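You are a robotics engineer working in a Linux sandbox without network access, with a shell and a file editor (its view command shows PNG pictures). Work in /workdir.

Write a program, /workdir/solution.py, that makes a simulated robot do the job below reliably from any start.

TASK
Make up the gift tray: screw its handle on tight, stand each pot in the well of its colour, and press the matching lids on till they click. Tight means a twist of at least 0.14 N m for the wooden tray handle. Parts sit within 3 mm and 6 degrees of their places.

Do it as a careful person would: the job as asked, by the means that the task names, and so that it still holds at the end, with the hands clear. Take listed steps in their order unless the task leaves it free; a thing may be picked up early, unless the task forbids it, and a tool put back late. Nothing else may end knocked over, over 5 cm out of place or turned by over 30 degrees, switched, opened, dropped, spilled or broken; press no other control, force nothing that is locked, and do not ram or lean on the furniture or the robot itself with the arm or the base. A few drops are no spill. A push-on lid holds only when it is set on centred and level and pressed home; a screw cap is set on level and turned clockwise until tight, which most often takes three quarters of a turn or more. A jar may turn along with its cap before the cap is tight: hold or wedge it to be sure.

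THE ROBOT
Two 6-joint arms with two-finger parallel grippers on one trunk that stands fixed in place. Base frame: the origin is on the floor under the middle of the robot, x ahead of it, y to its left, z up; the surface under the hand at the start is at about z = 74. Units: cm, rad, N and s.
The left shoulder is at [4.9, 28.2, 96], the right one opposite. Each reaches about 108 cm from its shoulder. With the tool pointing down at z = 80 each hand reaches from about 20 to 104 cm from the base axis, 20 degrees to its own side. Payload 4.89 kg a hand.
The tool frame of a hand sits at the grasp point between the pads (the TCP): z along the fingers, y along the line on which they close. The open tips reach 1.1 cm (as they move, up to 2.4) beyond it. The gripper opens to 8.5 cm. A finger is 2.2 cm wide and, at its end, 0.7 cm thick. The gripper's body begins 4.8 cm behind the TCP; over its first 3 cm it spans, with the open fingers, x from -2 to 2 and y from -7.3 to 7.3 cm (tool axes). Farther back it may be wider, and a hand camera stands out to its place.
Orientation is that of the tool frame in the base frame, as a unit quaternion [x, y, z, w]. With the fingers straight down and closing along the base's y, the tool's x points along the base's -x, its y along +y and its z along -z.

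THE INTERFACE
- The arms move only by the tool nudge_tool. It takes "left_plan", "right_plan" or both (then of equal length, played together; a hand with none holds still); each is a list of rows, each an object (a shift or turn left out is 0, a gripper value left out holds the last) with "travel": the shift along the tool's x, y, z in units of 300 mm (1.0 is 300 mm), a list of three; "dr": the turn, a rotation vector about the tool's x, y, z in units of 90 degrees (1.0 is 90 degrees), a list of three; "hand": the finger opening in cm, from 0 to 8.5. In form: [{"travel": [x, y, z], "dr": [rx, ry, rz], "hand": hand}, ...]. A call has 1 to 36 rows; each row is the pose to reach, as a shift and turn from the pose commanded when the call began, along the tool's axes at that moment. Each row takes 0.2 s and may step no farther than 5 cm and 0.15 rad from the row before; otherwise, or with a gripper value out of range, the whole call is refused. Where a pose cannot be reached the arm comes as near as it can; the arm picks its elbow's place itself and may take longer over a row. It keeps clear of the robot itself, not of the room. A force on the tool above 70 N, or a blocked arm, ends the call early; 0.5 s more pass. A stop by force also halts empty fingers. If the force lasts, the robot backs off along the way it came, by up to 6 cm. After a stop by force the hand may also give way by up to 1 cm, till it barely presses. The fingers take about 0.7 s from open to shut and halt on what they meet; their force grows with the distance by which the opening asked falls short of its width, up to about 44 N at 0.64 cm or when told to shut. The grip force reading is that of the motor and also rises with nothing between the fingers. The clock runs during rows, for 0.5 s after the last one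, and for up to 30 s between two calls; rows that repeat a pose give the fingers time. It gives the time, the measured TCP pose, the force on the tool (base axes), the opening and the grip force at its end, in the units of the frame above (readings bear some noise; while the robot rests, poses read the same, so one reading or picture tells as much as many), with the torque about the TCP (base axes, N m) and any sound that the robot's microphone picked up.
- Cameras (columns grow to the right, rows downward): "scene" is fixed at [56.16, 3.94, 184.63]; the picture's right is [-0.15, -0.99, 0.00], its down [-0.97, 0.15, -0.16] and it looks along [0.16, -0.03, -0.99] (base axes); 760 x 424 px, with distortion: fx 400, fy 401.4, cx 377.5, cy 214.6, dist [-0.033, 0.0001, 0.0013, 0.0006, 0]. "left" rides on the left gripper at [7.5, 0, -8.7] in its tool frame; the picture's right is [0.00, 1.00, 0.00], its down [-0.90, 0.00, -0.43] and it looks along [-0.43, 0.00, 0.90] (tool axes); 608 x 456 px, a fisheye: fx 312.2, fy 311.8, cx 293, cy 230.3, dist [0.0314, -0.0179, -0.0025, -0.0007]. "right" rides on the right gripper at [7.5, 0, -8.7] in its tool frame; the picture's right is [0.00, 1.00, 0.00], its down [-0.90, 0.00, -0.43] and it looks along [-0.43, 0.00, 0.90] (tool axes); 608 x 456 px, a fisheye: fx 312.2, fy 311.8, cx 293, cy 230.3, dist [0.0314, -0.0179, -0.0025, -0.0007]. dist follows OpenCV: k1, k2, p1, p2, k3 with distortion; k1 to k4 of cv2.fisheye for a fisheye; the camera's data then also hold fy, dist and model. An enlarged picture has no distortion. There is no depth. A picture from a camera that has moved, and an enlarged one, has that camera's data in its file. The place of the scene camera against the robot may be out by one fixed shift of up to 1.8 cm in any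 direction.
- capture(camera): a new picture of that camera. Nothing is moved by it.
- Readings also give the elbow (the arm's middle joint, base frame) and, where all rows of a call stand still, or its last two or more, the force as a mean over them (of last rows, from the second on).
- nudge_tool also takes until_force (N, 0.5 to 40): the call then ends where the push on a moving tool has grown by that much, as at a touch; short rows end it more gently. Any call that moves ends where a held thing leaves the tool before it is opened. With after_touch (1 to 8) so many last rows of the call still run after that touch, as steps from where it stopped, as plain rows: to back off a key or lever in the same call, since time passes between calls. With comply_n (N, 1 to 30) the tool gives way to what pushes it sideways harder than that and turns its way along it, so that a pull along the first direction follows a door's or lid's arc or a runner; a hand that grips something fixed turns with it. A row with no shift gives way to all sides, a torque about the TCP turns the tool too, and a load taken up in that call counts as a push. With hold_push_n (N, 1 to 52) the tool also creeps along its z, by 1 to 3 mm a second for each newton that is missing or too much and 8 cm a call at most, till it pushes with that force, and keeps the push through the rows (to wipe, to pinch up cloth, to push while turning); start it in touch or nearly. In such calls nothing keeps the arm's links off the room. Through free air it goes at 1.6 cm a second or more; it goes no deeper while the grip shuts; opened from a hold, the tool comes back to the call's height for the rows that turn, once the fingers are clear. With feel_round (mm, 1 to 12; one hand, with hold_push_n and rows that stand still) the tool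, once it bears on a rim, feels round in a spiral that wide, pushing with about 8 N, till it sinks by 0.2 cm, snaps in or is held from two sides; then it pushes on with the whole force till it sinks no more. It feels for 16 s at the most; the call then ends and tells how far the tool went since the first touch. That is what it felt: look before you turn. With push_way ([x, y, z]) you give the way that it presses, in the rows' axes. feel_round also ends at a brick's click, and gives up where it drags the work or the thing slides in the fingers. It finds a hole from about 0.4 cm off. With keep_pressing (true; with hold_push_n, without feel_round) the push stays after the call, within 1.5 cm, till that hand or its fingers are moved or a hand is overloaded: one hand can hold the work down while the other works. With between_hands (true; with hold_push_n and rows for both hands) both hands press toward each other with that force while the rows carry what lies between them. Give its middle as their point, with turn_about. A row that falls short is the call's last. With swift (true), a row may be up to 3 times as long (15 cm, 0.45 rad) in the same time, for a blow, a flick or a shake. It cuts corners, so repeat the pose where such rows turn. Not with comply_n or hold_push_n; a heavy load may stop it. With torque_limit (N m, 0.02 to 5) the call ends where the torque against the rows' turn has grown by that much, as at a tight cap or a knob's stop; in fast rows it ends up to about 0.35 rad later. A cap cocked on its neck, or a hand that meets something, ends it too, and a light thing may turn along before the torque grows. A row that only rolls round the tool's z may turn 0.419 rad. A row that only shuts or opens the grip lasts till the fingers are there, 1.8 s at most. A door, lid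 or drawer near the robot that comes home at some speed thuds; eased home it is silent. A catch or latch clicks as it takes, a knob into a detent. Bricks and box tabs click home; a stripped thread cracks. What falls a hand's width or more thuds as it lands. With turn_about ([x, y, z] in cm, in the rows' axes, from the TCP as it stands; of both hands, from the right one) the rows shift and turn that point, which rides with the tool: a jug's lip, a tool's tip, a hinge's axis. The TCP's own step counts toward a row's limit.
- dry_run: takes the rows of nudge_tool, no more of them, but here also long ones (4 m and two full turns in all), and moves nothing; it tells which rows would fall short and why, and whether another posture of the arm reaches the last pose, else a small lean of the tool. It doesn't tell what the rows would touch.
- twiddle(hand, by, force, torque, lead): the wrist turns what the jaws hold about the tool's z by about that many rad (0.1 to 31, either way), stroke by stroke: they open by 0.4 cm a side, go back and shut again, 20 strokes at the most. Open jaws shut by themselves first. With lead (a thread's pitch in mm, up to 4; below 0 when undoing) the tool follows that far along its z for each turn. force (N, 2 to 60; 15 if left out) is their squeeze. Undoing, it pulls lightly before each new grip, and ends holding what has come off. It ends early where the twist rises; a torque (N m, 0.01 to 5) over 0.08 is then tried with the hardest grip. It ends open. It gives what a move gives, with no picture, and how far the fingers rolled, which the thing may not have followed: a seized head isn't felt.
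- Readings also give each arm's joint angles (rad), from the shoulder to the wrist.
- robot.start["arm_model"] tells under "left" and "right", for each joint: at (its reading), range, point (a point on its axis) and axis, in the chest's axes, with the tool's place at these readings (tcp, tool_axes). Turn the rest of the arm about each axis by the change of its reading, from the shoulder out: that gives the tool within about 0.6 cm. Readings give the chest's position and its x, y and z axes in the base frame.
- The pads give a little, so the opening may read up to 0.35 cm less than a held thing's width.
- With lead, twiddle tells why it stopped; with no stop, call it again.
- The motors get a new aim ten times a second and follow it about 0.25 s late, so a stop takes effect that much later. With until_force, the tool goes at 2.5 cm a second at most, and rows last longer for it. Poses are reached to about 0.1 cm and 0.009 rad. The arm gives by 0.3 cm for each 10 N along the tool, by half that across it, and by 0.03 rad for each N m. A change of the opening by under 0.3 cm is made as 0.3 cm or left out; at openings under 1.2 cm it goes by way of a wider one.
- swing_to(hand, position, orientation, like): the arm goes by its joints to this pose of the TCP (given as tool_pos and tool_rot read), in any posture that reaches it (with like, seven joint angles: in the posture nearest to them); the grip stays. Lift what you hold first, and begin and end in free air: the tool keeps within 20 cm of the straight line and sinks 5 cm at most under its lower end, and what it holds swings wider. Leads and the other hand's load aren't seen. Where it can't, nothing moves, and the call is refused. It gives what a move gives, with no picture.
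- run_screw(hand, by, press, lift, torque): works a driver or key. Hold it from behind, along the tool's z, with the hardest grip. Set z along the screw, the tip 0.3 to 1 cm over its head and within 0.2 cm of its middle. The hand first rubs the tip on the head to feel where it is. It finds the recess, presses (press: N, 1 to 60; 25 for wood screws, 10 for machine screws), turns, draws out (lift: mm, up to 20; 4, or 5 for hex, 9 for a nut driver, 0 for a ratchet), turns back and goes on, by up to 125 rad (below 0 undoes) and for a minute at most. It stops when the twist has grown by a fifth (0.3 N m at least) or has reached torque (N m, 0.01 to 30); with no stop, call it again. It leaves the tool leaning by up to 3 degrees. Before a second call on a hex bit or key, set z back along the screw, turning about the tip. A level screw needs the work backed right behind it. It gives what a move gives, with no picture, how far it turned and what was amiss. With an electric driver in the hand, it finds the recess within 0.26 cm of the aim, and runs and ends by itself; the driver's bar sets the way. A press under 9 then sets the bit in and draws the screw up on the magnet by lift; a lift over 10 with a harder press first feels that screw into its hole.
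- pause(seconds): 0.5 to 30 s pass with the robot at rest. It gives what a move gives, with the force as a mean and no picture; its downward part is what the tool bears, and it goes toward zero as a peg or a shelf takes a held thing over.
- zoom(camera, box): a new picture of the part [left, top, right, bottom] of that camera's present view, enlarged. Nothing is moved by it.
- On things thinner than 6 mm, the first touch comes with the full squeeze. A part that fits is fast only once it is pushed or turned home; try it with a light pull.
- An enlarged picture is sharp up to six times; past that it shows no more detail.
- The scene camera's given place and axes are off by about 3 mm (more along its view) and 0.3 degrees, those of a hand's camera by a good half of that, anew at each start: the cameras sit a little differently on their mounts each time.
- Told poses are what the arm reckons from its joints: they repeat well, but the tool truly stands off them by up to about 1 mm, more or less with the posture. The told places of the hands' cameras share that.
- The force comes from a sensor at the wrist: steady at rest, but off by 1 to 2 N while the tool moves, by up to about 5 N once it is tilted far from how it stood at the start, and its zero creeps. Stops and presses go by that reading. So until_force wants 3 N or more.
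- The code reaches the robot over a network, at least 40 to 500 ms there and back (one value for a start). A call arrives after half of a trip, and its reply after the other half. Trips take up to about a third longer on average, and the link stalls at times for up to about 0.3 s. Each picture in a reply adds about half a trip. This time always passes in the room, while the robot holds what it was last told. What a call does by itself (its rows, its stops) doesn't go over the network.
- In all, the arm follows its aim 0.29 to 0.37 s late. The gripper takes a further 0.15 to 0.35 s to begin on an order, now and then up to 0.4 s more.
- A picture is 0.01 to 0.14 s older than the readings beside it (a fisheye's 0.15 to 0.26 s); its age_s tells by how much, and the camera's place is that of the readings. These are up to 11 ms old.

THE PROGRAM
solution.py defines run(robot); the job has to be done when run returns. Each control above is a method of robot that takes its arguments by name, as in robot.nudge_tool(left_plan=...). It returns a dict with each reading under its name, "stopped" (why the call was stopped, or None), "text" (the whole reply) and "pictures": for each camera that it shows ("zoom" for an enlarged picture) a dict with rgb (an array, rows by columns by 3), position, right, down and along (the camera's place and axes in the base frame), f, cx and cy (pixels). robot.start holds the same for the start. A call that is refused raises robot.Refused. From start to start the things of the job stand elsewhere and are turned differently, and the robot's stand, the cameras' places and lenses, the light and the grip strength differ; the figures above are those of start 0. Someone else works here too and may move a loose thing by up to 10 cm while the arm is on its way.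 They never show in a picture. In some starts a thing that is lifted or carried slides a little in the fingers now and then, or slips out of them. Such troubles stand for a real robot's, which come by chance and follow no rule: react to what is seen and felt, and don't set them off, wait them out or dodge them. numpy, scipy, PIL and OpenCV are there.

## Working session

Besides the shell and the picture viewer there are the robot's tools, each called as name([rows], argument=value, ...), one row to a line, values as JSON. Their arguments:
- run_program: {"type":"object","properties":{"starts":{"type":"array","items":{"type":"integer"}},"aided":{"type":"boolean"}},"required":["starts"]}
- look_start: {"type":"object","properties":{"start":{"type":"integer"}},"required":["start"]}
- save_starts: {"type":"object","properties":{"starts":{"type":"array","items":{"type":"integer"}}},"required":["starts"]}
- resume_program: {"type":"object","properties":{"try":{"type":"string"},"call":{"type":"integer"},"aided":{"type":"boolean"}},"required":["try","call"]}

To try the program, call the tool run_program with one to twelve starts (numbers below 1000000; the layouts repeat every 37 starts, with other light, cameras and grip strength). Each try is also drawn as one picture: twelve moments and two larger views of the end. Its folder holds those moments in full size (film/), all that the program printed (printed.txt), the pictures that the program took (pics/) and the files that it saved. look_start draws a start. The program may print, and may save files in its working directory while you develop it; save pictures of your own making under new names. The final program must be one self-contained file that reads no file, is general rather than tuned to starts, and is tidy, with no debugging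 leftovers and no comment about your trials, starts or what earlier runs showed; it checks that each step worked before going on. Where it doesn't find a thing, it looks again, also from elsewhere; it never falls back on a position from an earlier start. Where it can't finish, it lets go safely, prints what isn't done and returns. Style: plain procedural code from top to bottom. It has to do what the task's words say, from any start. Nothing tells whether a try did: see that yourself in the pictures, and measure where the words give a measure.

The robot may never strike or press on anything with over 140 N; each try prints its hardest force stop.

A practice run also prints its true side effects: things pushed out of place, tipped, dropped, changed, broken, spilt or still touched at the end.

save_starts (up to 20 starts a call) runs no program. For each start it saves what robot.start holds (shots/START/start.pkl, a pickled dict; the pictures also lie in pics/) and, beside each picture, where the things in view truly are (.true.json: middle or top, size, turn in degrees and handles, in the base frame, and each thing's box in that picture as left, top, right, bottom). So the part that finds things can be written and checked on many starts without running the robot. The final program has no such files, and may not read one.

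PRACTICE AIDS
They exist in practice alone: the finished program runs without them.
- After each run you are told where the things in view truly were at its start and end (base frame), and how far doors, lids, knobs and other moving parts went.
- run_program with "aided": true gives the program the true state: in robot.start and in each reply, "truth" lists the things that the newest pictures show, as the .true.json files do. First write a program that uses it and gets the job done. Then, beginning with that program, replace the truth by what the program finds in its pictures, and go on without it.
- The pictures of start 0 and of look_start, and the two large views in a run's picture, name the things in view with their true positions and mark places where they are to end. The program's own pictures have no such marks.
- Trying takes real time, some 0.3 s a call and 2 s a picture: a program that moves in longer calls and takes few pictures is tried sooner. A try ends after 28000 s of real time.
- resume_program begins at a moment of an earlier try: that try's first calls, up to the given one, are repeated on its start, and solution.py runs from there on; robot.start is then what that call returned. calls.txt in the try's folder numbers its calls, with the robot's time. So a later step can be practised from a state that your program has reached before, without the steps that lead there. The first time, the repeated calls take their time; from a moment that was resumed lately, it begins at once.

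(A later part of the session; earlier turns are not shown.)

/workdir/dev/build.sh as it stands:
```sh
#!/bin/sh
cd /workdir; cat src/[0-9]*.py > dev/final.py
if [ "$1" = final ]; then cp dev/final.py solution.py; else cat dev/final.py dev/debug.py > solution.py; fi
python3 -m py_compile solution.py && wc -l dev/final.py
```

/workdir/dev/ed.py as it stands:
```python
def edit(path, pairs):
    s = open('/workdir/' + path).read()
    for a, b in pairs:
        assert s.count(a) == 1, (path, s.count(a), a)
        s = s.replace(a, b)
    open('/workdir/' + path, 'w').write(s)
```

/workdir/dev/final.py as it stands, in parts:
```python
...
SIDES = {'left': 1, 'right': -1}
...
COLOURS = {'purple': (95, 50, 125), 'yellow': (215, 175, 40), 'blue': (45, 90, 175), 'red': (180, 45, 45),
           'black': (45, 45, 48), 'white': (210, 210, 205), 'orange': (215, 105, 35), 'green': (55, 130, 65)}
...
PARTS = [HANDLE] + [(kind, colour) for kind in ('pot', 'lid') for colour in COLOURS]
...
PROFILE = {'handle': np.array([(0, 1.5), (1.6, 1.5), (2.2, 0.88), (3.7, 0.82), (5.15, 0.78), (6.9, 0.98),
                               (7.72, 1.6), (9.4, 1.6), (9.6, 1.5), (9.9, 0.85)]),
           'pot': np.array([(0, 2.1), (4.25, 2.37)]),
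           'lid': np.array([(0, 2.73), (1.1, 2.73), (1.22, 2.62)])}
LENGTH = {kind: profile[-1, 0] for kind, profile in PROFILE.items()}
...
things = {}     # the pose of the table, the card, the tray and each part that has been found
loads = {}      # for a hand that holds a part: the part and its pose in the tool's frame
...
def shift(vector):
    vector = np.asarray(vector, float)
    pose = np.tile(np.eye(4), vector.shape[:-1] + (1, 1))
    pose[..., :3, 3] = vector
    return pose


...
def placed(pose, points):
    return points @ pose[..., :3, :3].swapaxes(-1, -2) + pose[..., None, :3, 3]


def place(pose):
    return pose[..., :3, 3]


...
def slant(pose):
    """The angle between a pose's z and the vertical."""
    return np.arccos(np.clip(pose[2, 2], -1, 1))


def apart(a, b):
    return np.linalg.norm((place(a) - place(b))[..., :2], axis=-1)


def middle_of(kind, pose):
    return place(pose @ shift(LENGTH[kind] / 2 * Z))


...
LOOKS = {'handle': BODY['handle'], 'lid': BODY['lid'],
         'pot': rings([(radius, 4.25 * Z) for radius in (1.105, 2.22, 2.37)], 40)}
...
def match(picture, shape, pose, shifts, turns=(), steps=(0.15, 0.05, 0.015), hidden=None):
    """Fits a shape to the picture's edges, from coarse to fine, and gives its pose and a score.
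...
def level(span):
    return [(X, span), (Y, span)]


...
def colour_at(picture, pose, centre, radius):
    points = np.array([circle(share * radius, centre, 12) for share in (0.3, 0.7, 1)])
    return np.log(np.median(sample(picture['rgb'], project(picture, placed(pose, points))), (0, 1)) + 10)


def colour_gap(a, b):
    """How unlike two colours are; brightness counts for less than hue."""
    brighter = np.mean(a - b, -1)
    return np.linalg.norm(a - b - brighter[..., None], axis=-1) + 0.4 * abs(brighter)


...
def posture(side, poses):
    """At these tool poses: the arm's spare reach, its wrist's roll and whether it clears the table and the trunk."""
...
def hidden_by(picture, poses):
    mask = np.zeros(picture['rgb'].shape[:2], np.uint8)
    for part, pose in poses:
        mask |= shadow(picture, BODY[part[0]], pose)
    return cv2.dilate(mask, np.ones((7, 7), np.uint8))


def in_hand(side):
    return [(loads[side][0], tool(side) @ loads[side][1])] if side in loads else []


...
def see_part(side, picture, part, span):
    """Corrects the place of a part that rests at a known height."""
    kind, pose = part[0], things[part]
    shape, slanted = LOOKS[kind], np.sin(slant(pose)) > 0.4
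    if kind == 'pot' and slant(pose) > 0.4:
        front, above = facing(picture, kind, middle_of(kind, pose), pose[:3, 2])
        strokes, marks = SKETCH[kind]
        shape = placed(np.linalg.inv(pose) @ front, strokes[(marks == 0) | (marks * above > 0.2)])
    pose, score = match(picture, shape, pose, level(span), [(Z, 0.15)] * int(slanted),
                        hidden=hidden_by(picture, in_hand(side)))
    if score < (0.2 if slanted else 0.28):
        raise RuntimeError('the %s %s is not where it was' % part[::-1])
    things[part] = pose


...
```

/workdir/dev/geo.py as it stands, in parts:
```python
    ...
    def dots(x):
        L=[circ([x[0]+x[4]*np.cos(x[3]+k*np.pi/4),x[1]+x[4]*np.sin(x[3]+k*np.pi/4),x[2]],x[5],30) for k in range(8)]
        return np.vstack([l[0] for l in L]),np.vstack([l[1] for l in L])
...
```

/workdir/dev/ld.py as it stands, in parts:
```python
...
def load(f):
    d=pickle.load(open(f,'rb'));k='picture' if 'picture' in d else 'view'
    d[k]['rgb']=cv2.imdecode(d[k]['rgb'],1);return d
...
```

View /workdir/tmp/a.png

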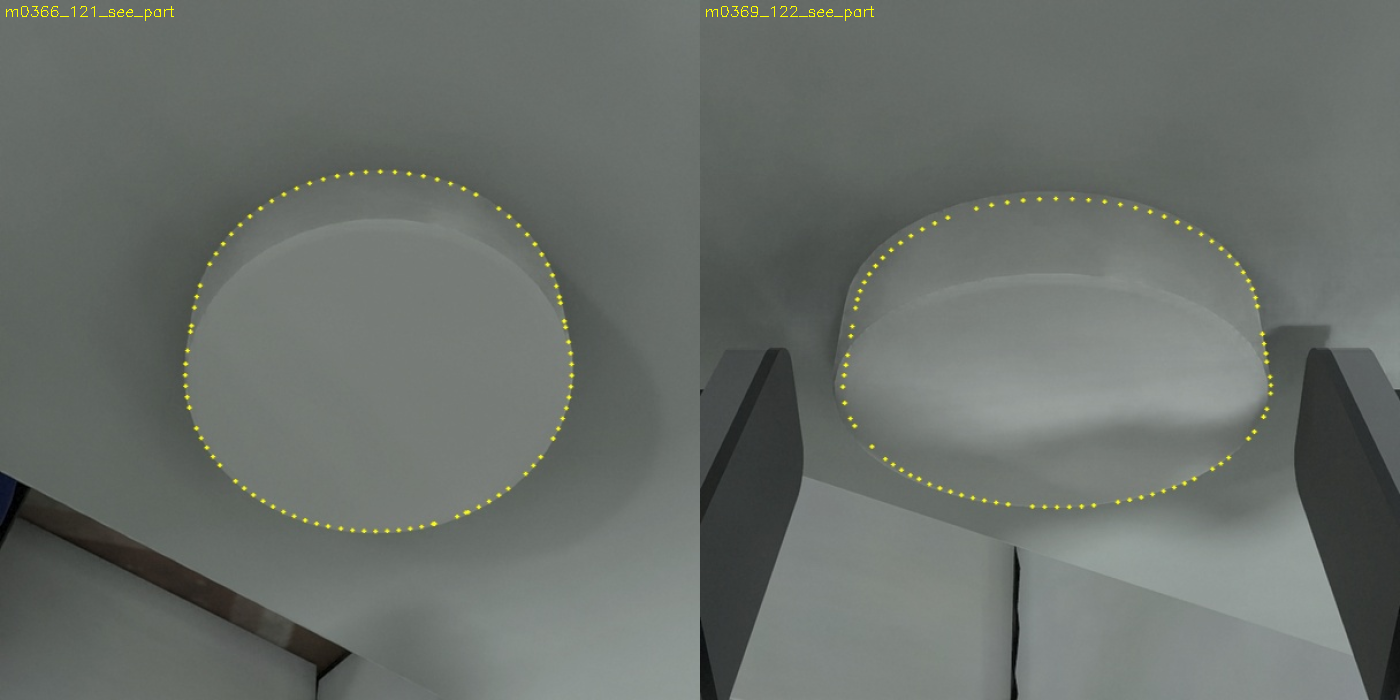

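```bash
cd /workdir; cat > dev/zs.py <<'EOF'
import sys,pickle,glob,re,numpy as np,cv2
sys.path.insert(0,'/workdir/dev'); import final as F
from final import *
from multiprocessing import Pool
def one(R):
    L=open(R+'/log.txt').read().splitlines(); rows=[]; cur=None
    for l in L:
        if l.startswith('PICK_UP'): m=re.findall(r"'(\w+)'",l); cur=[l.split()[1],tuple(m),0]
        elif l.startswith('SET_DOWN') or l.startswith('LAY_DOWN'): cur=None
        elif cur and 'see_part' in l:
            cur[2]+=1; n=int(l.split()[1][1:]); f=glob.glob(R+'/m%04d_*see_part.pk'%n)[0]
            d=pickle.load(open(f,'rb')); p=dict(d['picture'],rgb=cv2.imdecode(d['picture']['rgb'],1))
            if d['score']<.25 or cur[1][0]=='handle': continue
            pose,s=match(p,LOOKS[cur[1][0]],d['out'],level(.4)+[(Z,.45)])
            rows.append((cur[0],cur[1],cur[2],d['score'],s,place(pose)[2]-place(d['out'])[2],float(apart(pose,d['out'])),place(pose)[:2],posture(cur[0],d['tools'][cur[0]])[0]))
    return R,rows
out=Pool(2).map(one,sorted(glob.glob('/workdir/runs/'+sys.argv[1]+'*')))
for R,rows in out:
    for side in SIDES:
        for kind in ('pot','lid'):
            r=[x for x in rows if x[0]==side and x[1][0]==kind and x[2]==2]
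            if r: print(R[-7:],side,kind,' '.join('%s %.2f>%.2f z%+.2f |'%(x[1][1][:3],x[3],x[4],x[5]) for x in r if 1)[:230] if len(sys.argv)>2 else 'dz '+' '.join('%+.2f'%x[5] for x in r)+'  min %.2f>%.2f'%(min(x[3] for x in r),min(x[4] for x in r)))
EOF
OMP_NUM_THREADS=1 python3 dev/zs.py 025; grep END runs/025*/log.txt | cut -c6-420
```

```text
start13 left pot dz +0.09 +0.11 +0.11 +0.12 +0.11 +0.08  min 0.36>0.45
start13 left lid dz +0.12  min 0.54>0.64
start13 right pot dz +0.11 +0.06  min 0.42>0.49
start13 right lid dz +0.13 +0.12 +0.14 +0.11 +0.12 +0.10 -0.05  min 0.36>0.49
start14 left pot dz +0.11 +0.07 +0.11 +0.08 +0.08 +0.13 +0.09 +0.08  min 0.36>0.48
start14 left lid dz +0.14 +0.10 +0.06 +0.11 -0.05  min 0.48>0.58
start14 right lid dz -0.07 +0.14 +0.10  min 0.32>0.47
start15 left pot dz +0.08 +0.11 +0.10 +0.09 +0.12 +0.09  min 0.37>0.47
start15 left lid dz +0.14  min 0.49>0.62
start15 right pot dz +0.10 +0.10 +0.11  min 0.42>0.51
start15 right lid dz +0.09 +0.11 +0.08 +0.09 +0.06 +0.17 -0.03  min 0.38>0.53
start16 left pot dz +0.09 +0.08 +0.11 +0.05 +0.08 +0.11 +0.11 +0.08  min 0.36>0.46
start16 left lid dz +0.15  min 0.34>0.46
start16 right lid dz +0.13 +0.11 +0.11 +0.12 +0.10 +0.03 -0.04  min 0.45>0.62
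start17 left pot dz +0.12 +0.08 +0.05 +0.08 +0.08 +0.10 +0.08 +0.08  min 0.41>0.50
start17 left lid dz +0.08 -0.03  min 0.59>0.64
start17 right lid dz -0.03 +0.13 +0.14 +0.17 +0.13 +0.15  min 0.39>0.54
start18 left pot dz +0.11 +0.07 +0.08 +0.09 +0.14 +0.12 -0.02 +0.09  min 0.37>0.38
start18 left lid dz +0.11 +0.11 +0.15 +0.15 +0.14 +0.00 -0.03 +0.14  min 0.27>0.48
start18 right lid dz +0.10 +0.09 +0.07  min 0.55>0.63
025_start13/log.txt:END real 1139 1141.6 {'scene': array([ 0.03987079, -0.9533088 ,  0.        ]), 'left': array([ 0.        ,  0.        , -0.00792599]), 'right': array([-0.05665925,  0.07503837, -0.03464125])} {'scene': (array([0., 0., 0.]), array([0., 0., 0.])), 'left': (array([ 0.017,  0.06 , -0.242]), array([-0.0024,  0.0017, -0.0018])), 'right': (array([-0.063,  0.138, -0.357]), array([-0.0052, -0.0015,  0
025_start14/log.txt:END real 1198 1209.8 {'scene': array([-1.04630851,  0.31016245,  0.        ]), 'left': array([ 0.        ,  0.        , -0.16351015]), 'right': array([-0.03720845,  0.00513147,  0.04375593])} {'scene': (array([0., 0., 0.]), array([0., 0., 0.])), 'left': (array([ 0.035,  0.003, -0.336]), array([ 0.002 , -0.0001, -0.0007])), 'right': (array([ 0.129, -0.075, -0.36 ]), array([ 0.0007, -0.0005,  0
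025_start15/log.txt:END real 1054 1114.5 {'scene': array([0.50348516, 0.099485  , 0.        ]), 'left': array([ 0.        ,  0.        , -0.13620548]), 'right': array([-0.12569655, -0.08233011,  0.02451596])} {'scene': (array([0., 0., 0.]), array([0., 0., 0.])), 'left': (array([-0.164, -0.083, -0.201]), array([-0.0032, -0.001 ,  0.0019])), 'right': (array([ 0.115, -0.019, -0.037]), array([-0.0023,  0.0002, -0.00
025_start16/log.txt:END real 1010 998.1 {'scene': array([0.07413033, 0.75606414, 0.        ]), 'left': array([ 0.        ,  0.        , -0.05821771]), 'right': array([ 0.0277151 , -0.04268504,  0.1352922 ])} {'scene': (array([0., 0., 0.]), array([0., 0., 0.])), 'left': (array([-0.037,  0.047,  0.018]), array([-0.0017, -0.0015,  0.002 ])), 'right': (array([ 0.   ,  0.112, -0.071]), array([-0.0012,  0.0002, -0.000
025_start17/log.txt:END real 1186 1252.8 {'scene': array([ 0.76760987, -0.40495783,  0.        ]), 'left': array([ 0.        ,  0.        , -0.10512393]), 'right': array([ 0.05409174, -0.09898648,  0.1145775 ])} {'scene': (array([0., 0., 0.]), array([0., 0., 0.])), 'left': (array([-0.034,  0.185, -0.154]), array([-0.0006,  0.0019,  0.0016])), 'right': (array([ 0.107,  0.001, -0.093]), array([-0.0004,  0.005 , -0
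025_start18/log.txt:END real 1183 1162.5 {'scene': array([-0.34966536,  0.27105345,  0.        ]), 'left': array([ 0.        ,  0.        , -0.23980679]), 'right': array([-0.06069803, -0.04973035,  0.08518861])} {'scene': (array([0., 0., 0.]), array([0., 0., 0.])), 'left': (array([ 0.002, -0.112, -0.045]), array([-0.002 , -0.0006,  0.0013])), 'right': (array([ 0.064,  0.07 , -0.151]), array([ 0.006 ,  0.0007, -0
```

```bash
cd /workdir; python3 - <<'EOF'
import sys; sys.path.insert(0,'dev')
from ed import edit
edit('src/4_look.py', [('''    """Corrects the place of a part that rests at a known height."""''', '''    """Corrects the place of a part that rests at a known height. It may look a little larger or smaller."""'''),
("""    pose, score = match(picture, shape, pose, level(span), [(Z, 0.15)] * int(slanted),
                        hidden=hidden_by(picture, in_hand(side)))
    if score < (0.2 if slanted else 0.28):
        raise RuntimeError('the %s %s is not where it was' % part[::-1])
    things[part] = pose
""", """    sight = placed(pose, shape.mean((0, 1)))[0] - place(picture['pose'])
    fit, score = match(picture, shape, pose, level(span) + [(sight / np.linalg.norm(sight), 0.15)],
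                       [(Z, 0.15)] * int(slanted), hidden=hidden_by(picture, in_hand(side)))
    if score < (0.2 if slanted else 0.28):
        raise RuntimeError('the %s %s is not where it was' % part[::-1])
    things[part] = shift(sight / sight[2] * (place(pose) - place(fit))[2]) @ fit
""")])
EOF
dev/build.sh; cat > dev/sp.py <<'EOF'
import sys,pickle,glob,re,numpy as np,cv2,time
sys.path.insert(0,'/workdir/dev'); import final as F
from final import *
from multiprocessing import Pool
_m=F.match; last=[0]
def m(*a,**k):
    r=_m(*a,**k); last[0]=r[1]; return r
F.match=m
def one(f):
    d=pickle.load(open(f,'rb')); p=dict(d['picture'],rgb=cv2.imdecode(d['picture']['rgb'],1))
    things.clear(); things.update(d['things']); loads.clear(); loads.update(d['loads'])
    side=min(SIDES,key=lambda s:np.linalg.norm(place(d['tools'][s])-place(p['pose']))); F.tool=lambda s:d['tools'][s]
    part=[k for k in PARTS if k in things and np.allclose(things[k],d['pose'])][0]
    near=np.linalg.norm(place(d['tools'][side])-middle_of(part[0],d['pose']))
    t=time.time()
    try: see_part(side,p,part,0.9 if loads else 1.8 if near>4.5 else .6)
    except RuntimeError: pass
    true=[x['centre'] for x in p.get('truth',[]) if x['name'].startswith(part[1]) and x['name'].endswith(part[0])]
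    return dict(f=f,part=part,mode='target' if loads else 'hover' if near>4.5 else 'close',sl=slant(d['pose']),old=d['score'],new=last[0],d=(place(things[part])-place(d['out']))[:2]@d['tools'][side][:2,:2],t=time.time()-t)
out=Pool(2).map(one,sorted(sum([glob.glob('/workdir/runs/'+a+'*/m*see_part.pk') for a in sys.argv[1:]],[])))
for kind in PROFILE:
  for mode in ('hover','close','target'):
    r=[x for x in out if x['part'][0]==kind and x['mode']==mode and x['old']>.24]
    if r: D=np.array([x['d'] for x in r]); print(kind,mode,len(r),'old',np.percentile([x['old'] for x in r],[0,5,50]).round(2),'new',np.percentile([x['new'] for x in r],[0,5,50]).round(2),'d',D.mean(0).round(3),D.std(0).round(3),abs(D).max(0).round(2),'t %.1f'%max(x['t'] for x in r))
for x in out:
    if x['old']<=.24 or x['new']<.36: print(x['f'][14:],x['part'],x['mode'],'sl %.1f %.2f>%.2f'%(x['sl'],x['old'],x['new']))
EOF
OMP_NUM_THREADS=1 python3 dev/sp.py 025 024 020
```

```text
1336 dev/final.py
handle hover 28 old [0.48 0.53 0.6 ] new [0.52 0.56 0.62] d [0.026 0.002] [0.029 0.021] [0.09 0.06] t 0.7
handle close 4 old [0.42 0.44 0.54] new [0.44 0.46 0.56] d [-0.03   0.001] [0.025 0.012] [0.05 0.02] t 0.4
pot hover 92 old [0.29 0.4  0.53] new [0.37 0.43 0.55] d [-0.001 -0.001] [0.021 0.026] [0.17 0.13] t 0.5
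pot close 93 old [0.26 0.34 0.47] new [0.28 0.39 0.54] d [-0.014  0.   ] [0.029 0.027] [0.18 0.2 ] t 0.3
pot target 56 old [0.49 0.6  0.71] new [0.49 0.6  0.72] d [-0.002 -0.001] [0.005 0.004] [0.02 0.01] t 0.1
lid hover 74 old [0.46 0.51 0.62] new [0.52 0.58 0.63] d [-0.002  0.002] [0.008 0.007] [0.02 0.03] t 0.3
lid close 72 old [0.27 0.31 0.54] new [0.41 0.47 0.63] d [-0.001 -0.007] [0.027 0.019] [0.08 0.08] t 0.2
024_start12/m0181_029_see_part.pk ('pot', 'purple') close sl 1.5 0.26>0.34
024_start12/m0456_084_see_part.pk ('pot', 'white') close sl 1.5 0.22>0.22
024_start7/m0271_046_see_part.pk ('pot', 'blue') hover sl 0.0 0.02>0.03
024_start7/m0325_050_see_part.pk ('pot', 'blue') close sl 0.9 0.32>0.35
024_start7/m0631_086_see_part.pk ('pot', 'green') close sl 1.5 0.28>0.28
024_start7/m0656_088_see_part.pk ('pot', 'green') close sl 1.5 0.28>0.29
025_start13/m0396_121_see_part.pk ('lid', 'orange') close sl 0.0 0.05>0.05
025_start14/m0305_104_see_part.pk ('lid', 'red') close sl 0.0 0.07>0.07
025_start17/m0048_011_see_part.pk ('handle', 'wooden') hover sl 1.6 0.09>0.09
```

```bash
cd /workdir; sed -i "s/if score < (0.2 if slanted else 0.28):/if score < (0.17 if slanted else 0.26):/" src/4_look.py; dev/build.sh; cat > dev/cm.py <<'EOF'
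import sys,pickle,glob,re,numpy as np,cv2,time,os
sys.path.insert(0,'/workdir/dev'); import final as F
from final import *
for R in sorted(glob.glob('/workdir/runs/0*')):
    fs=sorted(glob.glob(R+'/view*.pk'))
    if not fs or int(os.path.basename(R)[:3])<14: continue
    d=pickle.load(open(fs[0],'rb')); v=dict(d['view'],rgb=cv2.imdecode(d['view']['rgb'],1).astype(np.float32)); st=d['state']; T=d['things']; s=''
    names=list(COLOURS)
    named=np.log(np.array(list(COLOURS.values()))+10); dots=st['palette']
    mats={'dots':colour_gap((named-named.mean(0))[:,None],(dots-dots.mean(0))[[st['wells'][c] for c in names]])}
    for kind in ('pot','lid'):
        if all((kind,c) in T for c in names):
            mats[kind]=np.array([[colour_gap(colour_at(v,T[kind,b],LENGTH[kind]*Z,.7),dots[st['wells'][a]]) for b in names] for a in names])
    for k,C in mats.items():
        M=C+C.T-np.diag(C)[:,None]-np.diag(C)+9*np.eye(8); i,j=np.unravel_index(M.argmin(),M.shape)
        s+=' | %s own<=%.2f swap %.2f %s/%s'%(k,np.diag(C).max(),M.min(),names[i][:3],names[j][:3])
    print(os.path.basename(R),'white %s'%np.round(np.exp(dots[st['wells']['white']])-10),s)
EOF
python3 dev/cm.py
```

```text
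1336 dev/final.py
014_start0 white [145. 151. 151.]  | dots own<=0.26 swap 0.57 yel/ora | pot own<=0.12 swap 0.61 yel/ora | lid own<=0.25 swap 0.52 yel/ora
015_start1 white [193. 197. 193.]  | dots own<=0.25 swap 0.58 ora/yel | pot own<=0.13 swap 0.65 yel/ora | lid own<=0.29 swap 0.45 yel/ora
015_start2 white [199. 160. 138.]  | dots own<=0.29 swap 0.53 yel/ora | pot own<=0.10 swap 0.73 yel/ora | lid own<=0.27 swap 0.51 yel/ora
015_start3 white [155. 157. 152.]  | dots own<=0.24 swap 0.61 yel/ora | pot own<=0.16 swap 0.64 ora/yel | lid own<=0.40 swap 0.36 yel/ora
015_start4 white [170. 176. 171.]  | dots own<=0.28 swap 0.55 yel/ora | pot own<=0.08 swap 0.77 yel/ora | lid own<=0.28 swap 0.44 yel/ora
016_start3 white [155. 157. 152.]  | dots own<=0.24 swap 0.61 yel/ora | pot own<=0.16 swap 0.64 yel/ora | lid own<=0.40 swap 0.36 yel/ora
016_start5 white [143. 143. 139.]  | dots own<=0.26 swap 0.68 yel/ora | pot own<=0.21 swap 0.53 yel/ora | lid own<=0.24 swap 0.60 yel/ora
017_start12 white [125. 129. 121.]  | dots own<=0.23 swap 0.67 yel/ora | pot own<=0.20 swap 0.58 yel/ora | lid own<=0.25 swap 0.51 yel/ora
017_start6 white [157. 160. 156.]  | dots own<=0.31 swap 0.52 yel/ora | pot own<=0.05 swap 0.76 yel/ora | lid own<=0.35 swap 0.39 yel/ora
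017_start7 white [164. 164. 158.]  | dots own<=0.26 swap 0.57 yel/ora | pot own<=0.08 swap 0.77 yel/ora | lid own<=0.43 swap 0.39 yel/ora
017_start8 white [128. 131. 124.]  | dots own<=0.23 swap 0.65 ora/yel | pot own<=0.19 swap 0.59 yel/ora | lid own<=0.18 swap 0.71 yel/ora
018_start6 white [157. 160. 156.]  | dots own<=0.31 swap 0.52 yel/ora | pot own<=0.05 swap 0.76 yel/ora | lid own<=0.35 swap 0.39 yel/ora
018_start9 white [138. 135. 129.]  | dots own<=0.22 swap 0.71 yel/ora | pot own<=0.14 swap 0.67 yel/ora | lid own<=0.29 swap 0.62 yel/ora
019_start10 white [145. 138. 121.]  | dots own<=0.24 swap 0.65 yel/ora | pot own<=0.12 swap 0.64 yel/ora | lid own<=0.22 swap 0.60 yel/ora
019_start5 white [143. 143. 139.]  | dots own<=0.26 swap 0.68 yel/ora | pot own<=0.21 swap 0.53 yel/ora | lid own<=0.24 swap 0.60 yel/ora
020_start11 white [137. 141. 135.]  | dots own<=0.24 swap 0.68 yel/ora | pot own<=0.21 swap 0.57 yel/ora | lid own<=0.25 swap 0.54 yel/ora
020_start7 white [164. 163. 158.]  | dots own<=0.26 swap 0.57 yel/ora | pot own<=0.08 swap 0.77 yel/ora | lid own<=0.43 swap 0.39 ora/yel
024_start12 white [125. 129. 121.]  | dots own<=0.23 swap 0.67 yel/ora | pot own<=0.20 swap 0.58 yel/ora | lid own<=0.25 swap 0.51 yel/ora
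024_start7 white [163. 163. 158.]  | dots own<=0.26 swap 0.57 yel/ora | pot own<=0.09 swap 0.77 yel/ora | lid own<=0.43 swap 0.39 yel/ora
025_start13 white [148. 156. 156.]  | dots own<=0.27 swap 0.60 yel/ora | pot own<=0.11 swap 0.68 yel/ora | lid own<=0.29 swap 0.44 yel/ora
025_start14 white [168. 172. 166.]  | dots own<=0.28 swap 0.52 ora/yel | pot own<=0.10 swap 0.65 yel/ora | lid own<=0.28 swap 0.45 yel/ora
025_start15 white [160. 154. 144.]  | dots own<=0.25 swap 0.66 ora/yel | pot own<=0.20 swap 0.59 yel/ora | lid own<=0.31 swap 0.54 yel/ora
025_start16 white [145. 149. 152.]  | dots own<=0.24 swap 0.64 yel/ora | pot own<=0.15 swap 0.63 yel/ora | lid own<=0.21 swap 0.65 yel/ora
025_start17 white [148. 145. 139.]  | dots own<=0.24 swap 0.65 yel/ora | pot own<=0.16 swap 0.60 yel/ora | lid own<=0.32 swap 0.55 yel/ora
025_start18 white [173. 178. 172.]  | dots own<=0.25 swap 0.65 yel/ora | pot own<=0.18 swap 0.57 yel/ora | lid own<=0.25 swap 0.53 yel/ora
```

run_program(starts=[19,37,38,39,40,41,42,43,44,45])

```text
start 19: the program ran to its end; ended at 1080 s after 490 calls; force stops 0; side effects: none; picture: runs/026_start19/film.png
truly, at the start (base frame, cm): wooden gift tray middle [83.9, -11.1, 75.7], turned -94.0 degrees; red band pot middle [66.2, 26.3, 76.1], turned 131.0 degrees; blue band pot middle [64.6, 1.5, 76.1], turned -115.0 degrees; yellow band pot middle [93.6, 8.5, 76.1], turned -64.0 degrees; purple band pot middle [64.6, 18.6, 76.1], turned 97.0 degrees; green band pot middle [74.2, 20.6, 76.1], turned 69.0 degrees; orange band pot middle [87.8, 26.7, 76.1], turned -71.0 degrees; white band pot middle [80.7, 10.7, 76.1], turned 64.0 degrees; black band pot middle [72.1, 9.5, 76.1], turned 11.0 degrees; red pot lid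 middle [67.2, -39.0, 74.6], turned 56.0 degrees; blue pot lid middle [83.8, -32.2, 74.6], turned -177.0 degrees; yellow pot lid middle [64.6, -12.5, 74.6], turned -60.0 degrees; purple pot lid middle [93.2, -31.0, 74.6], turned 69.0 degrees; green pot lid middle [74.2, -30.6, 74.6], turned 175.0 degrees; orange pot lid middle [76.0, -38.9, 74.6], turned -177.0 degrees; white pot lid middle [73.4, -49.8, 74.6], turned 93.0 degrees
truly, at the end (base frame, cm): wooden gift tray middle [83.8, -10.9, 75.7], turned -95.0 degrees; red band pot middle [75.4, -10.2, 76.8], turned 115.0 degrees; blue band pot middle [77.1, -16.5, 76.8], turned -35.0 degrees; yellow band pot middle [83.2, -19.3, 76.8], turned -72.0 degrees; purple band pot middle [89.3, -17.4, 76.8], turned 29.0 degrees; green band pot middle [92.1, -11.6, 76.8], turned 70.0 degrees; orange band pot middle [90.1, -5.5, 76.8], turned -83.0 degrees; white band pot middle [84.5, -2.6, 76.8], turned 57.0 degrees; black band pot middle [78.3, -4.6, 76.8], turned 49.0 degrees; red pot lid middle [75.4, -10.2, 78.6], turned 24.0 degrees; blue pot lid middle [77.1, -16.5, 78.6], turned 144.0 degrees; yellow pot lid middle [83.2, -19.3, 78.6], turned -60.0 degrees; purple pot lid middle [89.3, -17.4, 78.6], turned 121.0 degrees; green pot lid middle [92.1, -11.6, 78.6], turned 111.0 degrees; orange pot lid middle [90.1, -5.5, 78.6], turned -144.0 degrees; white pot lid middle [84.5, -2.6, 78.6], turned 81.0 degrees
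Trying again: the orange pot slipped out of the fingers
Trying again: the black lid slipped out of the fingers
The gift tray is made up.

start 37: the program ran to its end; ended at 1008 s after 459 calls; force stops 0; side effects: none; picture: runs/026_start37/film.png
truly, at the start (base frame, cm): wooden gift tray middle [85.1, 0.3, 75.7], turned 89.0 degrees; red band pot middle [66.7, 13.1, 76.1], turned 167.0 degrees; blue band pot middle [67.0, -3.4, 76.1], turned -91.0 degrees; yellow band pot middle [84.3, 22.2, 76.1], turned -45.0 degrees; purple band pot middle [64.0, 26.9, 76.1], turned -30.0 degrees; green band pot middle [93.6, 34.3, 76.1], turned -36.0 degrees; orange band pot middle [72.8, 27.5, 76.1], turned -176.0 degrees; white band pot middle [74.6, 18.9, 76.1], turned -15.0 degrees; black band pot middle [93.6, 20.0, 76.1], turned 19.0 degrees; red pot lid middle [74.6, -31.8, 74.6], turned 25.0 degrees; blue pot lid middle [84.3, -18.3, 74.6], turned 137.0 degrees; yellow pot lid middle [74.8, -18.2, 74.6], turned -45.0 degrees; purple pot lid middle [97.1, -39.0, 74.6], turned 146.0 degrees; green pot lid middle [64.3, -12.7, 74.6], turned 134.0 degrees; orange pot lid middle [94.7, -29.8, 74.6], turned 137.0 degrees; white pot lid middle [83.5, -27.2, 74.6], turned 24.0 degrees
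truly, at the end (base frame, cm): wooden gift tray middle [85.1, 0.4, 75.7], turned 89.0 degrees; red band pot middle [93.5, 0.3, 76.8], turned 131.0 degrees; blue band pot middle [91.1, 6.3, 76.8], turned -115.0 degrees; yellow band pot middle [85.1, 8.8, 76.8], turned -13.0 degrees; purple band pot middle [79.1, 6.3, 76.8], turned 2.0 degrees; green band pot middle [76.7, 0.4, 76.8], turned -115.0 degrees; orange band pot middle [79.1, -5.5, 76.8], turned -149.0 degrees; white band pot middle [85.1, -8.1, 76.8], turned -31.0 degrees; black band pot middle [91.1, -5.6, 76.8], turned -36.0 degrees; red pot lid middle [93.5, 0.3, 78.6], turned 124.0 degrees; blue pot lid middle [91.1, 6.3, 78.6], turned 140.0 degrees; yellow pot lid middle [85.1, 8.8, 78.6], turned -13.0 degrees; purple pot lid middle [79.1, 6.3, 78.6], turned 137.0 degrees; green pot lid middle [76.7, 0.4, 78.6], turned -107.0 degrees; orange pot lid middle [79.1, -5.5, 78.6], turned 96.0 degrees; white pot lid middle [85.1, -8.1, 78.6], turned 83.0 degrees
The gift tray is made up.

start 38: the program ran to its end; ended at 1161 s after 437 calls; force stops 0; side effects: none; picture: runs/026_start38/film.png
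truly, at the start (base frame, cm): wooden gift tray middle [82.4, 4.1, 75.7], turned -89.0 degrees; red band pot middle [98.2, 37.1, 76.1], turned 71.0 degrees; blue band pot middle [76.9, 35.2, 76.1], turned -43.0 degrees; yellow band pot middle [76.5, 43.5, 76.1], turned -104.0 degrees; purple band pot middle [63.3, 39.9, 76.1], turned -178.0 degrees; green band pot middle [72.3, 25.4, 76.1], turned 0.0 degrees; orange band pot middle [84.0, 23.8, 76.1], turned -159.0 degrees; white band pot middle [58.4, 19.8, 76.1], turned -126.0 degrees; black band pot middle [62.9, 9.3, 76.1], turned -146.0 degrees; red pot lid middle [62.7, 0.0, 74.6], turned -116.0 degrees; blue pot lid middle [71.6, -13.3, 74.6], turned 164.0 degrees; yellow pot lid middle [99.3, -29.9, 74.6], turned -171.0 degrees; purple pot lid middle [66.4, -24.9, 74.6], turned 122.0 degrees; green pot lid middle [59.6, -14.1, 74.6], turned 137.0 degrees; orange pot lid middle [82.0, -24.6, 74.6], turned 171.0 degrees; white pot lid middle [68.7, -35.4, 74.6], turned 171.0 degrees
truly, at the end (base frame, cm): wooden gift tray middle [82.3, 4.2, 75.7], turned -89.0 degrees; red band pot middle [73.9, 4.1, 76.8], turned 23.0 degrees; blue band pot middle [76.4, -1.9, 76.8], turned -114.0 degrees; yellow band pot middle [82.4, -4.3, 76.8], turned -111.0 degrees; purple band pot middle [88.4, -1.6, 76.8], turned -165.0 degrees; green band pot middle [90.6, 4.4, 76.8], turned -63.0 degrees; orange band pot middle [88.0, 10.3, 76.8], turned -62.0 degrees; white band pot middle [82.2, 12.6, 76.8], turned -177.0 degrees; black band pot middle [76.1, 9.9, 76.8], turned 168.0 degrees; red pot lid middle [73.9, 4.1, 78.6], turned -134.0 degrees; blue pot lid middle [76.4, -1.9, 78.6], turned 122.0 degrees; yellow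 pot lid middle [82.4, -4.3, 78.6], turned -170.0 degrees; purple pot lid middle [88.4, -1.6, 78.6], turned -28.0 degrees; green pot lid middle [90.6, 4.4, 78.6], turned -162.0 degrees; orange pot lid middle [88.0, 10.3, 78.6], turned 153.0 degrees; white pot lid middle [82.2, 12.6, 78.6], turned -96.0 degrees
The gift tray is made up.

start 39: the program ran to its end; ended at 1077 s after 459 calls; force stops 0; side effects: none; picture: runs/026_start39/film.png
truly, at the start (base frame, cm): wooden gift tray middle [83.0, -1.1, 75.7], turned -89.0 degrees; red band pot middle [65.2, 27.1, 76.1], turned -129.0 degrees; blue band pot middle [61.5, 16.6, 76.1], turned 111.0 degrees; yellow band pot middle [88.1, 21.5, 76.1], turned -101.0 degrees; purple band pot middle [65.1, 4.5, 76.1], turned 73.0 degrees; green band pot middle [68.3, 38.7, 76.1], turned 80.0 degrees; orange band pot middle [69.9, 18.5, 76.1], turned -1.0 degrees; white band pot middle [77.8, 19.7, 76.1], turned 117.0 degrees; black band pot middle [76.4, 32.6, 76.1], turned 82.0 degrees; red pot lid middle [67.1, -21.8, 74.6], turned -152.0 degrees; blue pot lid middle [91.0, -19.7, 74.6], turned -29.0 degrees; yellow pot lid middle [80.3, -19.8, 74.6], turned -148.0 degrees; purple pot lid middle [81.8, -31.6, 74.6], turned 32.0 degrees; green pot lid middle [65.6, -9.7, 74.6], turned -103.0 degrees; orange pot lid middle [97.4, -30.2, 74.6], turned 31.0 degrees; white pot lid middle [73.2, -36.4, 74.6], turned 10.0 degrees
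truly, at the end (base frame, cm): wooden gift tray middle [82.9, -1.0, 75.7], turned -89.0 degrees; red band pot middle [74.5, -1.1, 76.8], turned -140.0 degrees; blue band pot middle [76.9, -7.1, 76.8], turned 60.0 degrees; yellow band pot middle [83.0, -9.5, 76.8], turned -140.0 degrees; purple band pot middle [89.1, -6.9, 76.8], turned 23.0 degrees; green band pot middle [91.4, -1.0, 76.8], turned 128.0 degrees; orange band pot middle [88.7, 5.0, 76.8], turned -45.0 degrees; white band pot middle [82.9, 7.3, 76.8], turned -172.0 degrees; black band pot middle [76.9, 4.8, 76.8], turned 11.0 degrees; red pot lid middle [74.5, -1.1, 78.6], turned 169.0 degrees; blue pot lid middle [76.9, -7.1, 78.6], turned -67.0 degrees; yellow pot lid middle [83.0, -9.5, 78.6], turned -159.0 degrees; purple pot lid middle [89.1, -6.9, 78.6], turned 77.0 degrees; green pot lid middle [91.4, -1.0, 78.6], turned 98.0 degrees; orange pot lid middle [88.7, 5.0, 78.6], turned 18.0 degrees; white pot lid middle [82.9, 7.3, 78.6], turned 107.0 degrees
Trying again: the wooden handle is not where it was
The gift tray is made up.

start 40: the program ran to its end; ended at 1199 s after 445 calls; force stops 0; side effects: none; picture: runs/026_start40/film.png
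truly, at the start (base frame, cm): wooden gift tray middle [79.1, -12.8, 75.7], turned 84.0 degrees; red band pot middle [94.7, 11.8, 76.1], turned -155.0 degrees; blue band pot middle [61.1, 5.9, 76.1], turned 124.0 degrees; yellow band pot middle [92.3, 23.8, 76.1], turned -86.0 degrees; purple band pot middle [69.3, 28.6, 76.1], turned -125.0 degrees; green band pot middle [78.9, 24.2, 76.1], turned 57.0 degrees; orange band pot middle [64.1, 17.4, 76.1], turned -157.0 degrees; white band pot middle [84.0, 16.4, 76.1], turned 76.0 degrees; black band pot middle [74.9, 5.8, 76.1], turned -16.0 degrees; red pot lid middle [65.5, -39.6, 74.6], turned -178.0 degrees; blue pot lid middle [103.2, -44.9, 74.6], turned 140.0 degrees; yellow pot lid middle [73.3, -35.2, 74.6], turned -106.0 degrees; purple pot lid middle [82.4, -30.8, 74.6], turned 179.0 degrees; green pot lid middle [62.7, -31.6, 74.6], turned -86.0 degrees; orange pot lid middle [78.2, -51.0, 74.6], turned -86.0 degrees; white pot lid middle [66.0, -47.5, 74.6], turned 163.0 degrees
truly, at the end (base frame, cm): wooden gift tray middle [79.1, -12.9, 75.7], turned 84.0 degrees; red band pot middle [87.4, -13.9, 76.8], turned -157.0 degrees; blue band pot middle [85.6, -7.7, 76.8], turned 51.0 degrees; yellow band pot middle [80.1, -4.6, 76.8], turned -64.0 degrees; purple band pot middle [73.8, -6.2, 76.8], turned -131.0 degrees; green band pot middle [70.8, -12.0, 76.8], turned 27.0 degrees; orange band pot middle [72.4, -18.1, 76.8], turned 134.0 degrees; white band pot middle [78.1, -21.4, 76.8], turned 59.0 degrees; black band pot middle [84.5, -19.6, 76.8], turned 7.0 degrees; red pot lid middle [87.4, -13.9, 78.6], turned -132.0 degrees; blue pot lid middle [85.6, -7.7, 78.6], turned 54.0 degrees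; yellow pot lid middle [80.1, -4.6, 78.6], turned -108.0 degrees; purple pot lid middle [73.8, -6.2, 78.6], turned -171.0 degrees; green pot lid middle [70.8, -12.0, 78.6], turned 44.0 degrees; orange pot lid middle [72.4, -18.1, 78.6], turned -112.0 degrees; white pot lid middle [78.1, -21.4, 78.6], turned 133.0 degrees
The gift tray is made up.

start 41: the program ran to its end; ended at 1654 s after 710 calls; force stops 0; side effects: none; picture: runs/026_start41/film.png
truly, at the start (base frame, cm): wooden gift tray middle [84.2, 1.6, 75.7], turned -90.0 degrees; red band pot middle [66.0, 28.9, 76.1], turned -150.0 degrees; blue band pot middle [67.1, 16.6, 76.1], turned 128.0 degrees; yellow band pot middle [92.6, 21.1, 76.1], turned -52.0 degrees; purple band pot middle [74.2, 36.1, 76.1], turned 18.0 degrees; green band pot middle [83.7, 19.7, 76.1], turned -117.0 degrees; orange band pot middle [102.6, 26.9, 76.1], turned -66.0 degrees; white band pot middle [92.9, 34.4, 76.1], turned 141.0 degrees; black band pot middle [71.1, -17.3, 76.1], turned 148.0 degrees; red pot lid middle [64.0, -30.6, 74.6], turned 139.0 degrees; blue pot lid middle [92.7, -20.8, 74.6], turned -170.0 degrees; yellow pot lid middle [80.9, -21.7, 74.6], turned 50.0 degrees; purple pot lid middle [85.2, -32.9, 74.6], turned 101.0 degrees; green pot lid middle [63.9, -6.2, 74.6], turned 110.0 degrees; orange pot lid middle [62.3, -17.0, 74.6], turned -105.0 degrees; white pot lid middle [97.7, -36.9, 74.6], turned 86.0 degrees
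truly, at the end (base frame, cm): wooden gift tray middle [84.2, 1.5, 75.7], turned -90.0 degrees; red band pot middle [75.8, 1.7, 76.8], turned -167.0 degrees; blue band pot middle [78.2, -4.3, 76.8], turned 59.0 degrees; yellow band pot middle [84.2, -6.8, 76.8], turned -32.0 degrees; purple band pot middle [90.2, -4.5, 76.8], turned 33.0 degrees; green band pot middle [92.6, 1.5, 76.8], turned -125.0 degrees; orange band pot middle [90.2, 7.5, 76.8], turned -97.0 degrees; white band pot middle [84.4, 10.1, 76.8], turned -148.0 degrees; black band pot middle [78.3, 7.6, 76.8], turned -157.0 degrees; red pot lid middle [75.8, 1.7, 78.6], turned 132.0 degrees; blue pot lid middle [78.2, -4.3, 78.6], turned 147.0 degrees; yellow pot lid middle [84.2, -6.8, 78.6], turned 30.0 degrees; purple pot lid middle [90.2, -4.5, 78.6], turned 145.0 degrees; green pot lid middle [92.6, 1.5, 78.6], turned 162.0 degrees; orange pot lid middle [90.2, 7.5, 78.6], turned -41.0 degrees; white pot lid middle [84.4, 10.1, 78.6], turned 86.0 degrees
Trying again: the wooden handle is not where it was
Trying again: the white lid is not where it was
The gift tray is made up.

start 42: the program ran to its end; ended at 1084 s after 467 calls; force stops 0; side effects: none; picture: runs/026_start42/film.png
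truly, at the start (base frame, cm): wooden gift tray middle [80.5, -1.5, 75.7], turned -90.0 degrees; red band pot middle [90.1, 28.7, 76.1], turned 69.0 degrees; blue band pot middle [61.9, 11.4, 76.1], turned 10.0 degrees; yellow band pot middle [73.2, 24.5, 76.1], turned -41.0 degrees; purple band pot middle [67.9, 36.1, 76.1], turned -88.0 degrees; green band pot middle [61.9, 19.9, 76.1], turned 135.0 degrees; orange band pot middle [65.6, 28.3, 76.1], turned -179.0 degrees; white band pot middle [93.5, 19.1, 76.1], turned -158.0 degrees; black band pot middle [80.7, 15.8, 76.1], turned 138.0 degrees; red pot lid middle [65.5, -29.1, 74.6], turned 62.0 degrees; blue pot lid middle [90.9, -28.7, 74.6], turned -134.0 degrees; yellow pot lid middle [82.2, -18.7, 74.6], turned 165.0 degrees; purple pot lid middle [92.3, -19.5, 74.6], turned -144.0 degrees; green pot lid middle [62.5, -8.9, 74.6], turned -133.0 degrees; orange pot lid middle [76.9, -33.3, 74.6], turned -172.0 degrees; white pot lid middle [61.7, -38.7, 74.6], turned 102.0 degrees
truly, at the end (base frame, cm): wooden gift tray middle [80.6, -1.5, 75.7], turned -90.0 degrees; red band pot middle [72.1, -1.5, 76.8], turned 53.0 degrees; blue band pot middle [74.6, -7.4, 76.8], turned -58.0 degrees; yellow band pot middle [80.6, -9.9, 76.8], turned -17.0 degrees; purple band pot middle [86.5, -7.5, 76.8], turned -135.0 degrees; green band pot middle [89.0, -1.5, 76.8], turned 119.0 degrees; orange band pot middle [86.5, 4.4, 76.8], turned 117.0 degrees; white band pot middle [80.6, 6.9, 76.8], turned -86.0 degrees; black band pot middle [74.6, 4.3, 76.8], turned 98.0 degrees; red pot lid middle [72.1, -1.5, 78.6], turned 21.0 degrees; blue pot lid middle [74.6, -7.4, 78.6], turned -133.0 degrees; yellow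 pot lid middle [80.6, -9.9, 78.6], turned 116.0 degrees; purple pot lid middle [86.5, -7.5, 78.6], turned -113.0 degrees; green pot lid middle [89.0, -1.5, 78.6], turned -130.0 degrees; orange pot lid middle [86.5, 4.4, 78.6], turned -177.0 degrees; white pot lid middle [80.6, 6.9, 78.6], turned 80.0 degrees
Trying again: the blue lid is not where it was
The gift tray is made up.

start 43: the program ran to its end; ended at 1041 s after 433 calls; force stops 0; side effects: none; picture: runs/026_start43/film.png
truly, at the start (base frame, cm): wooden gift tray middle [82.0, -8.1, 75.7], turned -91.0 degrees; red band pot middle [77.3, 23.3, 76.1], turned -175.0 degrees; blue band pot middle [89.7, 22.1, 76.1], turned 84.0 degrees; yellow band pot middle [92.8, 10.3, 76.1], turned -28.0 degrees; purple band pot middle [73.8, 15.6, 76.1], turned -102.0 degrees; green band pot middle [65.5, 0.7, 76.1], turned -89.0 degrees; orange band pot middle [63.6, 21.0, 76.1], turned -94.0 degrees; white band pot middle [65.8, 8.6, 76.1], turned -74.0 degrees; black band pot middle [64.7, -8.1, 76.1], turned 76.0 degrees; red pot lid middle [85.9, -31.0, 74.6], turned 52.0 degrees; blue pot lid middle [72.2, -27.5, 74.6], turned 95.0 degrees; yellow pot lid middle [66.9, -35.9, 74.6], turned -39.0 degrees; purple pot lid middle [102.9, -46.1, 74.6], turned 74.0 degrees; green pot lid middle [63.3, -20.3, 74.6], turned 122.0 degrees; orange pot lid middle [77.0, -37.4, 74.6], turned 163.0 degrees; white pot lid middle [71.2, -47.4, 74.6], turned 16.0 degrees
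truly, at the end (base frame, cm): wooden gift tray middle [82.1, -8.4, 75.7], turned -91.0 degrees; red band pot middle [73.6, -8.1, 76.8], turned -126.0 degrees; blue band pot middle [76.0, -14.2, 76.8], turned 42.0 degrees; yellow band pot middle [81.9, -16.8, 76.8], turned -46.0 degrees; purple band pot middle [87.9, -14.6, 76.8], turned -168.0 degrees; green band pot middle [90.6, -8.6, 76.8], turned -46.0 degrees; orange band pot middle [88.2, -2.5, 76.8], turned -151.0 degrees; white band pot middle [82.2, 0.0, 76.8], turned -128.0 degrees; black band pot middle [76.2, -2.3, 76.8], turned 122.0 degrees; red pot lid middle [73.6, -8.1, 78.6], turned 10.0 degrees; blue pot lid middle [76.0, -14.2, 78.6], turned 61.0 degrees; yellow pot lid middle [81.9, -16.8, 78.6], turned -37.0 degrees; purple pot lid middle [87.9, -14.6, 78.6], turned 133.0 degrees; green pot lid middle [90.6, -8.6, 78.6], turned 48.0 degrees; orange pot lid middle [88.2, -2.5, 78.6], turned 146.0 degrees; white pot lid middle [82.2, 0.0, 78.6], turned 7.0 degrees
The gift tray is made up.

start 44: the program ran to its end; ended at 307 s after 154 calls; force stops 0; side effects: none; picture: runs/026_start44/film.png
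truly, at the start (base frame, cm): wooden gift tray middle [73.0, -10.8, 75.7], turned -93.0 degrees; red band pot middle [92.8, 20.2, 76.1], turned -14.0 degrees; blue band pot middle [79.7, 25.8, 76.1], turned 135.0 degrees; yellow band pot middle [79.4, 6.5, 76.1], turned -75.0 degrees; purple band pot middle [71.0, 26.2, 76.1], turned 147.0 degrees; green band pot middle [72.6, 9.4, 76.1], turned -180.0 degrees; orange band pot middle [88.2, 10.1, 76.1], turned 3.0 degrees; white band pot middle [91.4, 0.4, 76.1], turned 7.0 degrees; black band pot middle [74.5, 17.3, 76.1], turned 174.0 degrees; red pot lid middle [66.8, -39.1, 74.6], turned -95.0 degrees; blue pot lid middle [91.4, -25.7, 74.6], turned -2.0 degrees; yellow pot lid middle [87.4, -33.0, 74.6], turned 88.0 degrees; purple pot lid middle [98.7, -40.9, 74.6], turned 86.0 degrees; green pot lid middle [78.2, -31.4, 74.6], turned 151.0 degrees; orange pot lid middle [66.1, -48.4, 74.6], turned -156.0 degrees; white pot lid middle [85.5, -41.1, 74.6], turned 146.0 degrees
truly, at the end (base frame, cm): wooden gift tray middle [73.0, -10.8, 75.7], turned -93.0 degrees; red band pot middle [92.8, 20.2, 76.1], turned -14.0 degrees; blue band pot middle [79.7, 25.8, 76.1], turned 135.0 degrees; yellow band pot middle [79.4, 6.5, 76.1], turned -75.0 degrees; purple band pot middle [71.0, 26.2, 76.1], turned 147.0 degrees; green band pot middle [72.6, 9.4, 76.1], turned -180.0 degrees; orange band pot middle [88.2, 10.1, 76.1], turned 3.0 degrees; white band pot middle [91.4, 0.4, 76.1], turned 7.0 degrees; black band pot middle [74.5, 17.3, 76.1], turned 174.0 degrees; red pot lid middle [66.8, -39.1, 74.6], turned -95.0 degrees; blue pot lid middle [91.4, -25.7, 74.6], turned -2.0 degrees; yellow pot lid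 middle [87.4, -33.0, 74.6], turned 88.0 degrees; purple pot lid middle [98.7, -40.9, 74.6], turned 86.0 degrees; green pot lid middle [78.2, -31.4, 74.6], turned 151.0 degrees; orange pot lid middle [66.1, -48.4, 74.6], turned -156.0 degrees; white pot lid middle [85.5, -41.1, 74.6], turned 146.0 degrees
Trying again: the tray is not where it was
Trying again: the tray is not where it was
Trying again: the views of the tray do not agree
Trying again: the tray is not where it was
Trying again: the views of the tray do not agree
Trying again: the views of the tray do not agree
Trying again: the tray is not where it was
Trying again: the views of the tray do not agree
Trying again: the tray is not where it was
Trying again: the tray is not where it was
Not done: wooden handle, purple pot, yellow pot, blue pot, red pot, black pot, white pot, orange pot, green pot, purple lid, yellow lid, blue lid, red lid, black lid, white lid, orange lid, green lid

start 45: the program ran to its end; ended at 1017 s after 441 calls; force stops 0; side effects: none; picture: runs/026_start45/film.png
truly, at the start (base frame, cm): wooden gift tray middle [82.9, 4.4, 75.7], turned -102.0 degrees; red band pot middle [80.7, 32.9, 76.1], turned -132.0 degrees; blue band pot middle [97.1, 41.9, 76.1], turned 125.0 degrees; yellow band pot middle [94.0, 25.5, 76.1], turned -60.0 degrees; purple band pot middle [63.7, 42.0, 76.1], turned -100.0 degrees; green band pot middle [71.5, 30.8, 76.1], turned -81.0 degrees; orange band pot middle [63.1, 31.4, 76.1], turned 18.0 degrees; white band pot middle [71.6, 23.3, 76.1], turned 89.0 degrees; black band pot middle [62.6, 19.0, 76.1], turned -54.0 degrees; red pot lid middle [62.9, -22.8, 74.6], turned -174.0 degrees; blue pot lid middle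 [80.9, -17.0, 74.6], turned 158.0 degrees; yellow pot lid middle [61.7, 6.7, 74.6], turned -165.0 degrees; purple pot lid middle [81.6, -31.8, 74.6], turned 121.0 degrees; green pot lid middle [71.4, -24.5, 74.6], turned -17.0 degrees; orange pot lid middle [92.0, -33.2, 74.6], turned 179.0 degrees; white pot lid middle [63.0, -4.5, 74.6], turned 45.0 degrees
truly, at the end (base frame, cm): wooden gift tray middle [83.0, 4.3, 75.7], turned -102.0 degrees; red band pot middle [74.8, 6.0, 76.8], turned 156.0 degrees; blue band pot middle [75.9, -0.3, 76.8], turned 97.0 degrees; yellow band pot middle [81.3, -4.1, 76.8], turned -38.0 degrees; purple band pot middle [87.6, -2.9, 76.8], turned -95.0 degrees; green band pot middle [91.4, 2.6, 76.8], turned -156.0 degrees; orange band pot middle [90.0, 8.9, 76.8], turned 54.0 degrees; white band pot middle [84.6, 12.5, 76.8], turned 36.0 degrees; black band pot middle [78.4, 11.2, 76.8], turned -129.0 degrees; red pot lid middle [74.8, 6.0, 78.6], turned 161.0 degrees; blue pot lid middle [75.9, -0.3, 78.6], turned 115.0 degrees; yellow pot lid middle [81.3, -4.1, 78.6], turned 136.0 degrees; purple pot lid middle [87.6, -2.9, 78.6], turned 154.0 degrees; green pot lid middle [91.4, 2.6, 78.6], turned -116.0 degrees; orange pot lid middle [90.0, 8.9, 78.6], turned 152.0 degrees; white pot lid middle [84.6, 12.5, 78.6], turned 134.0 degrees
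The gift tray is made up.
```

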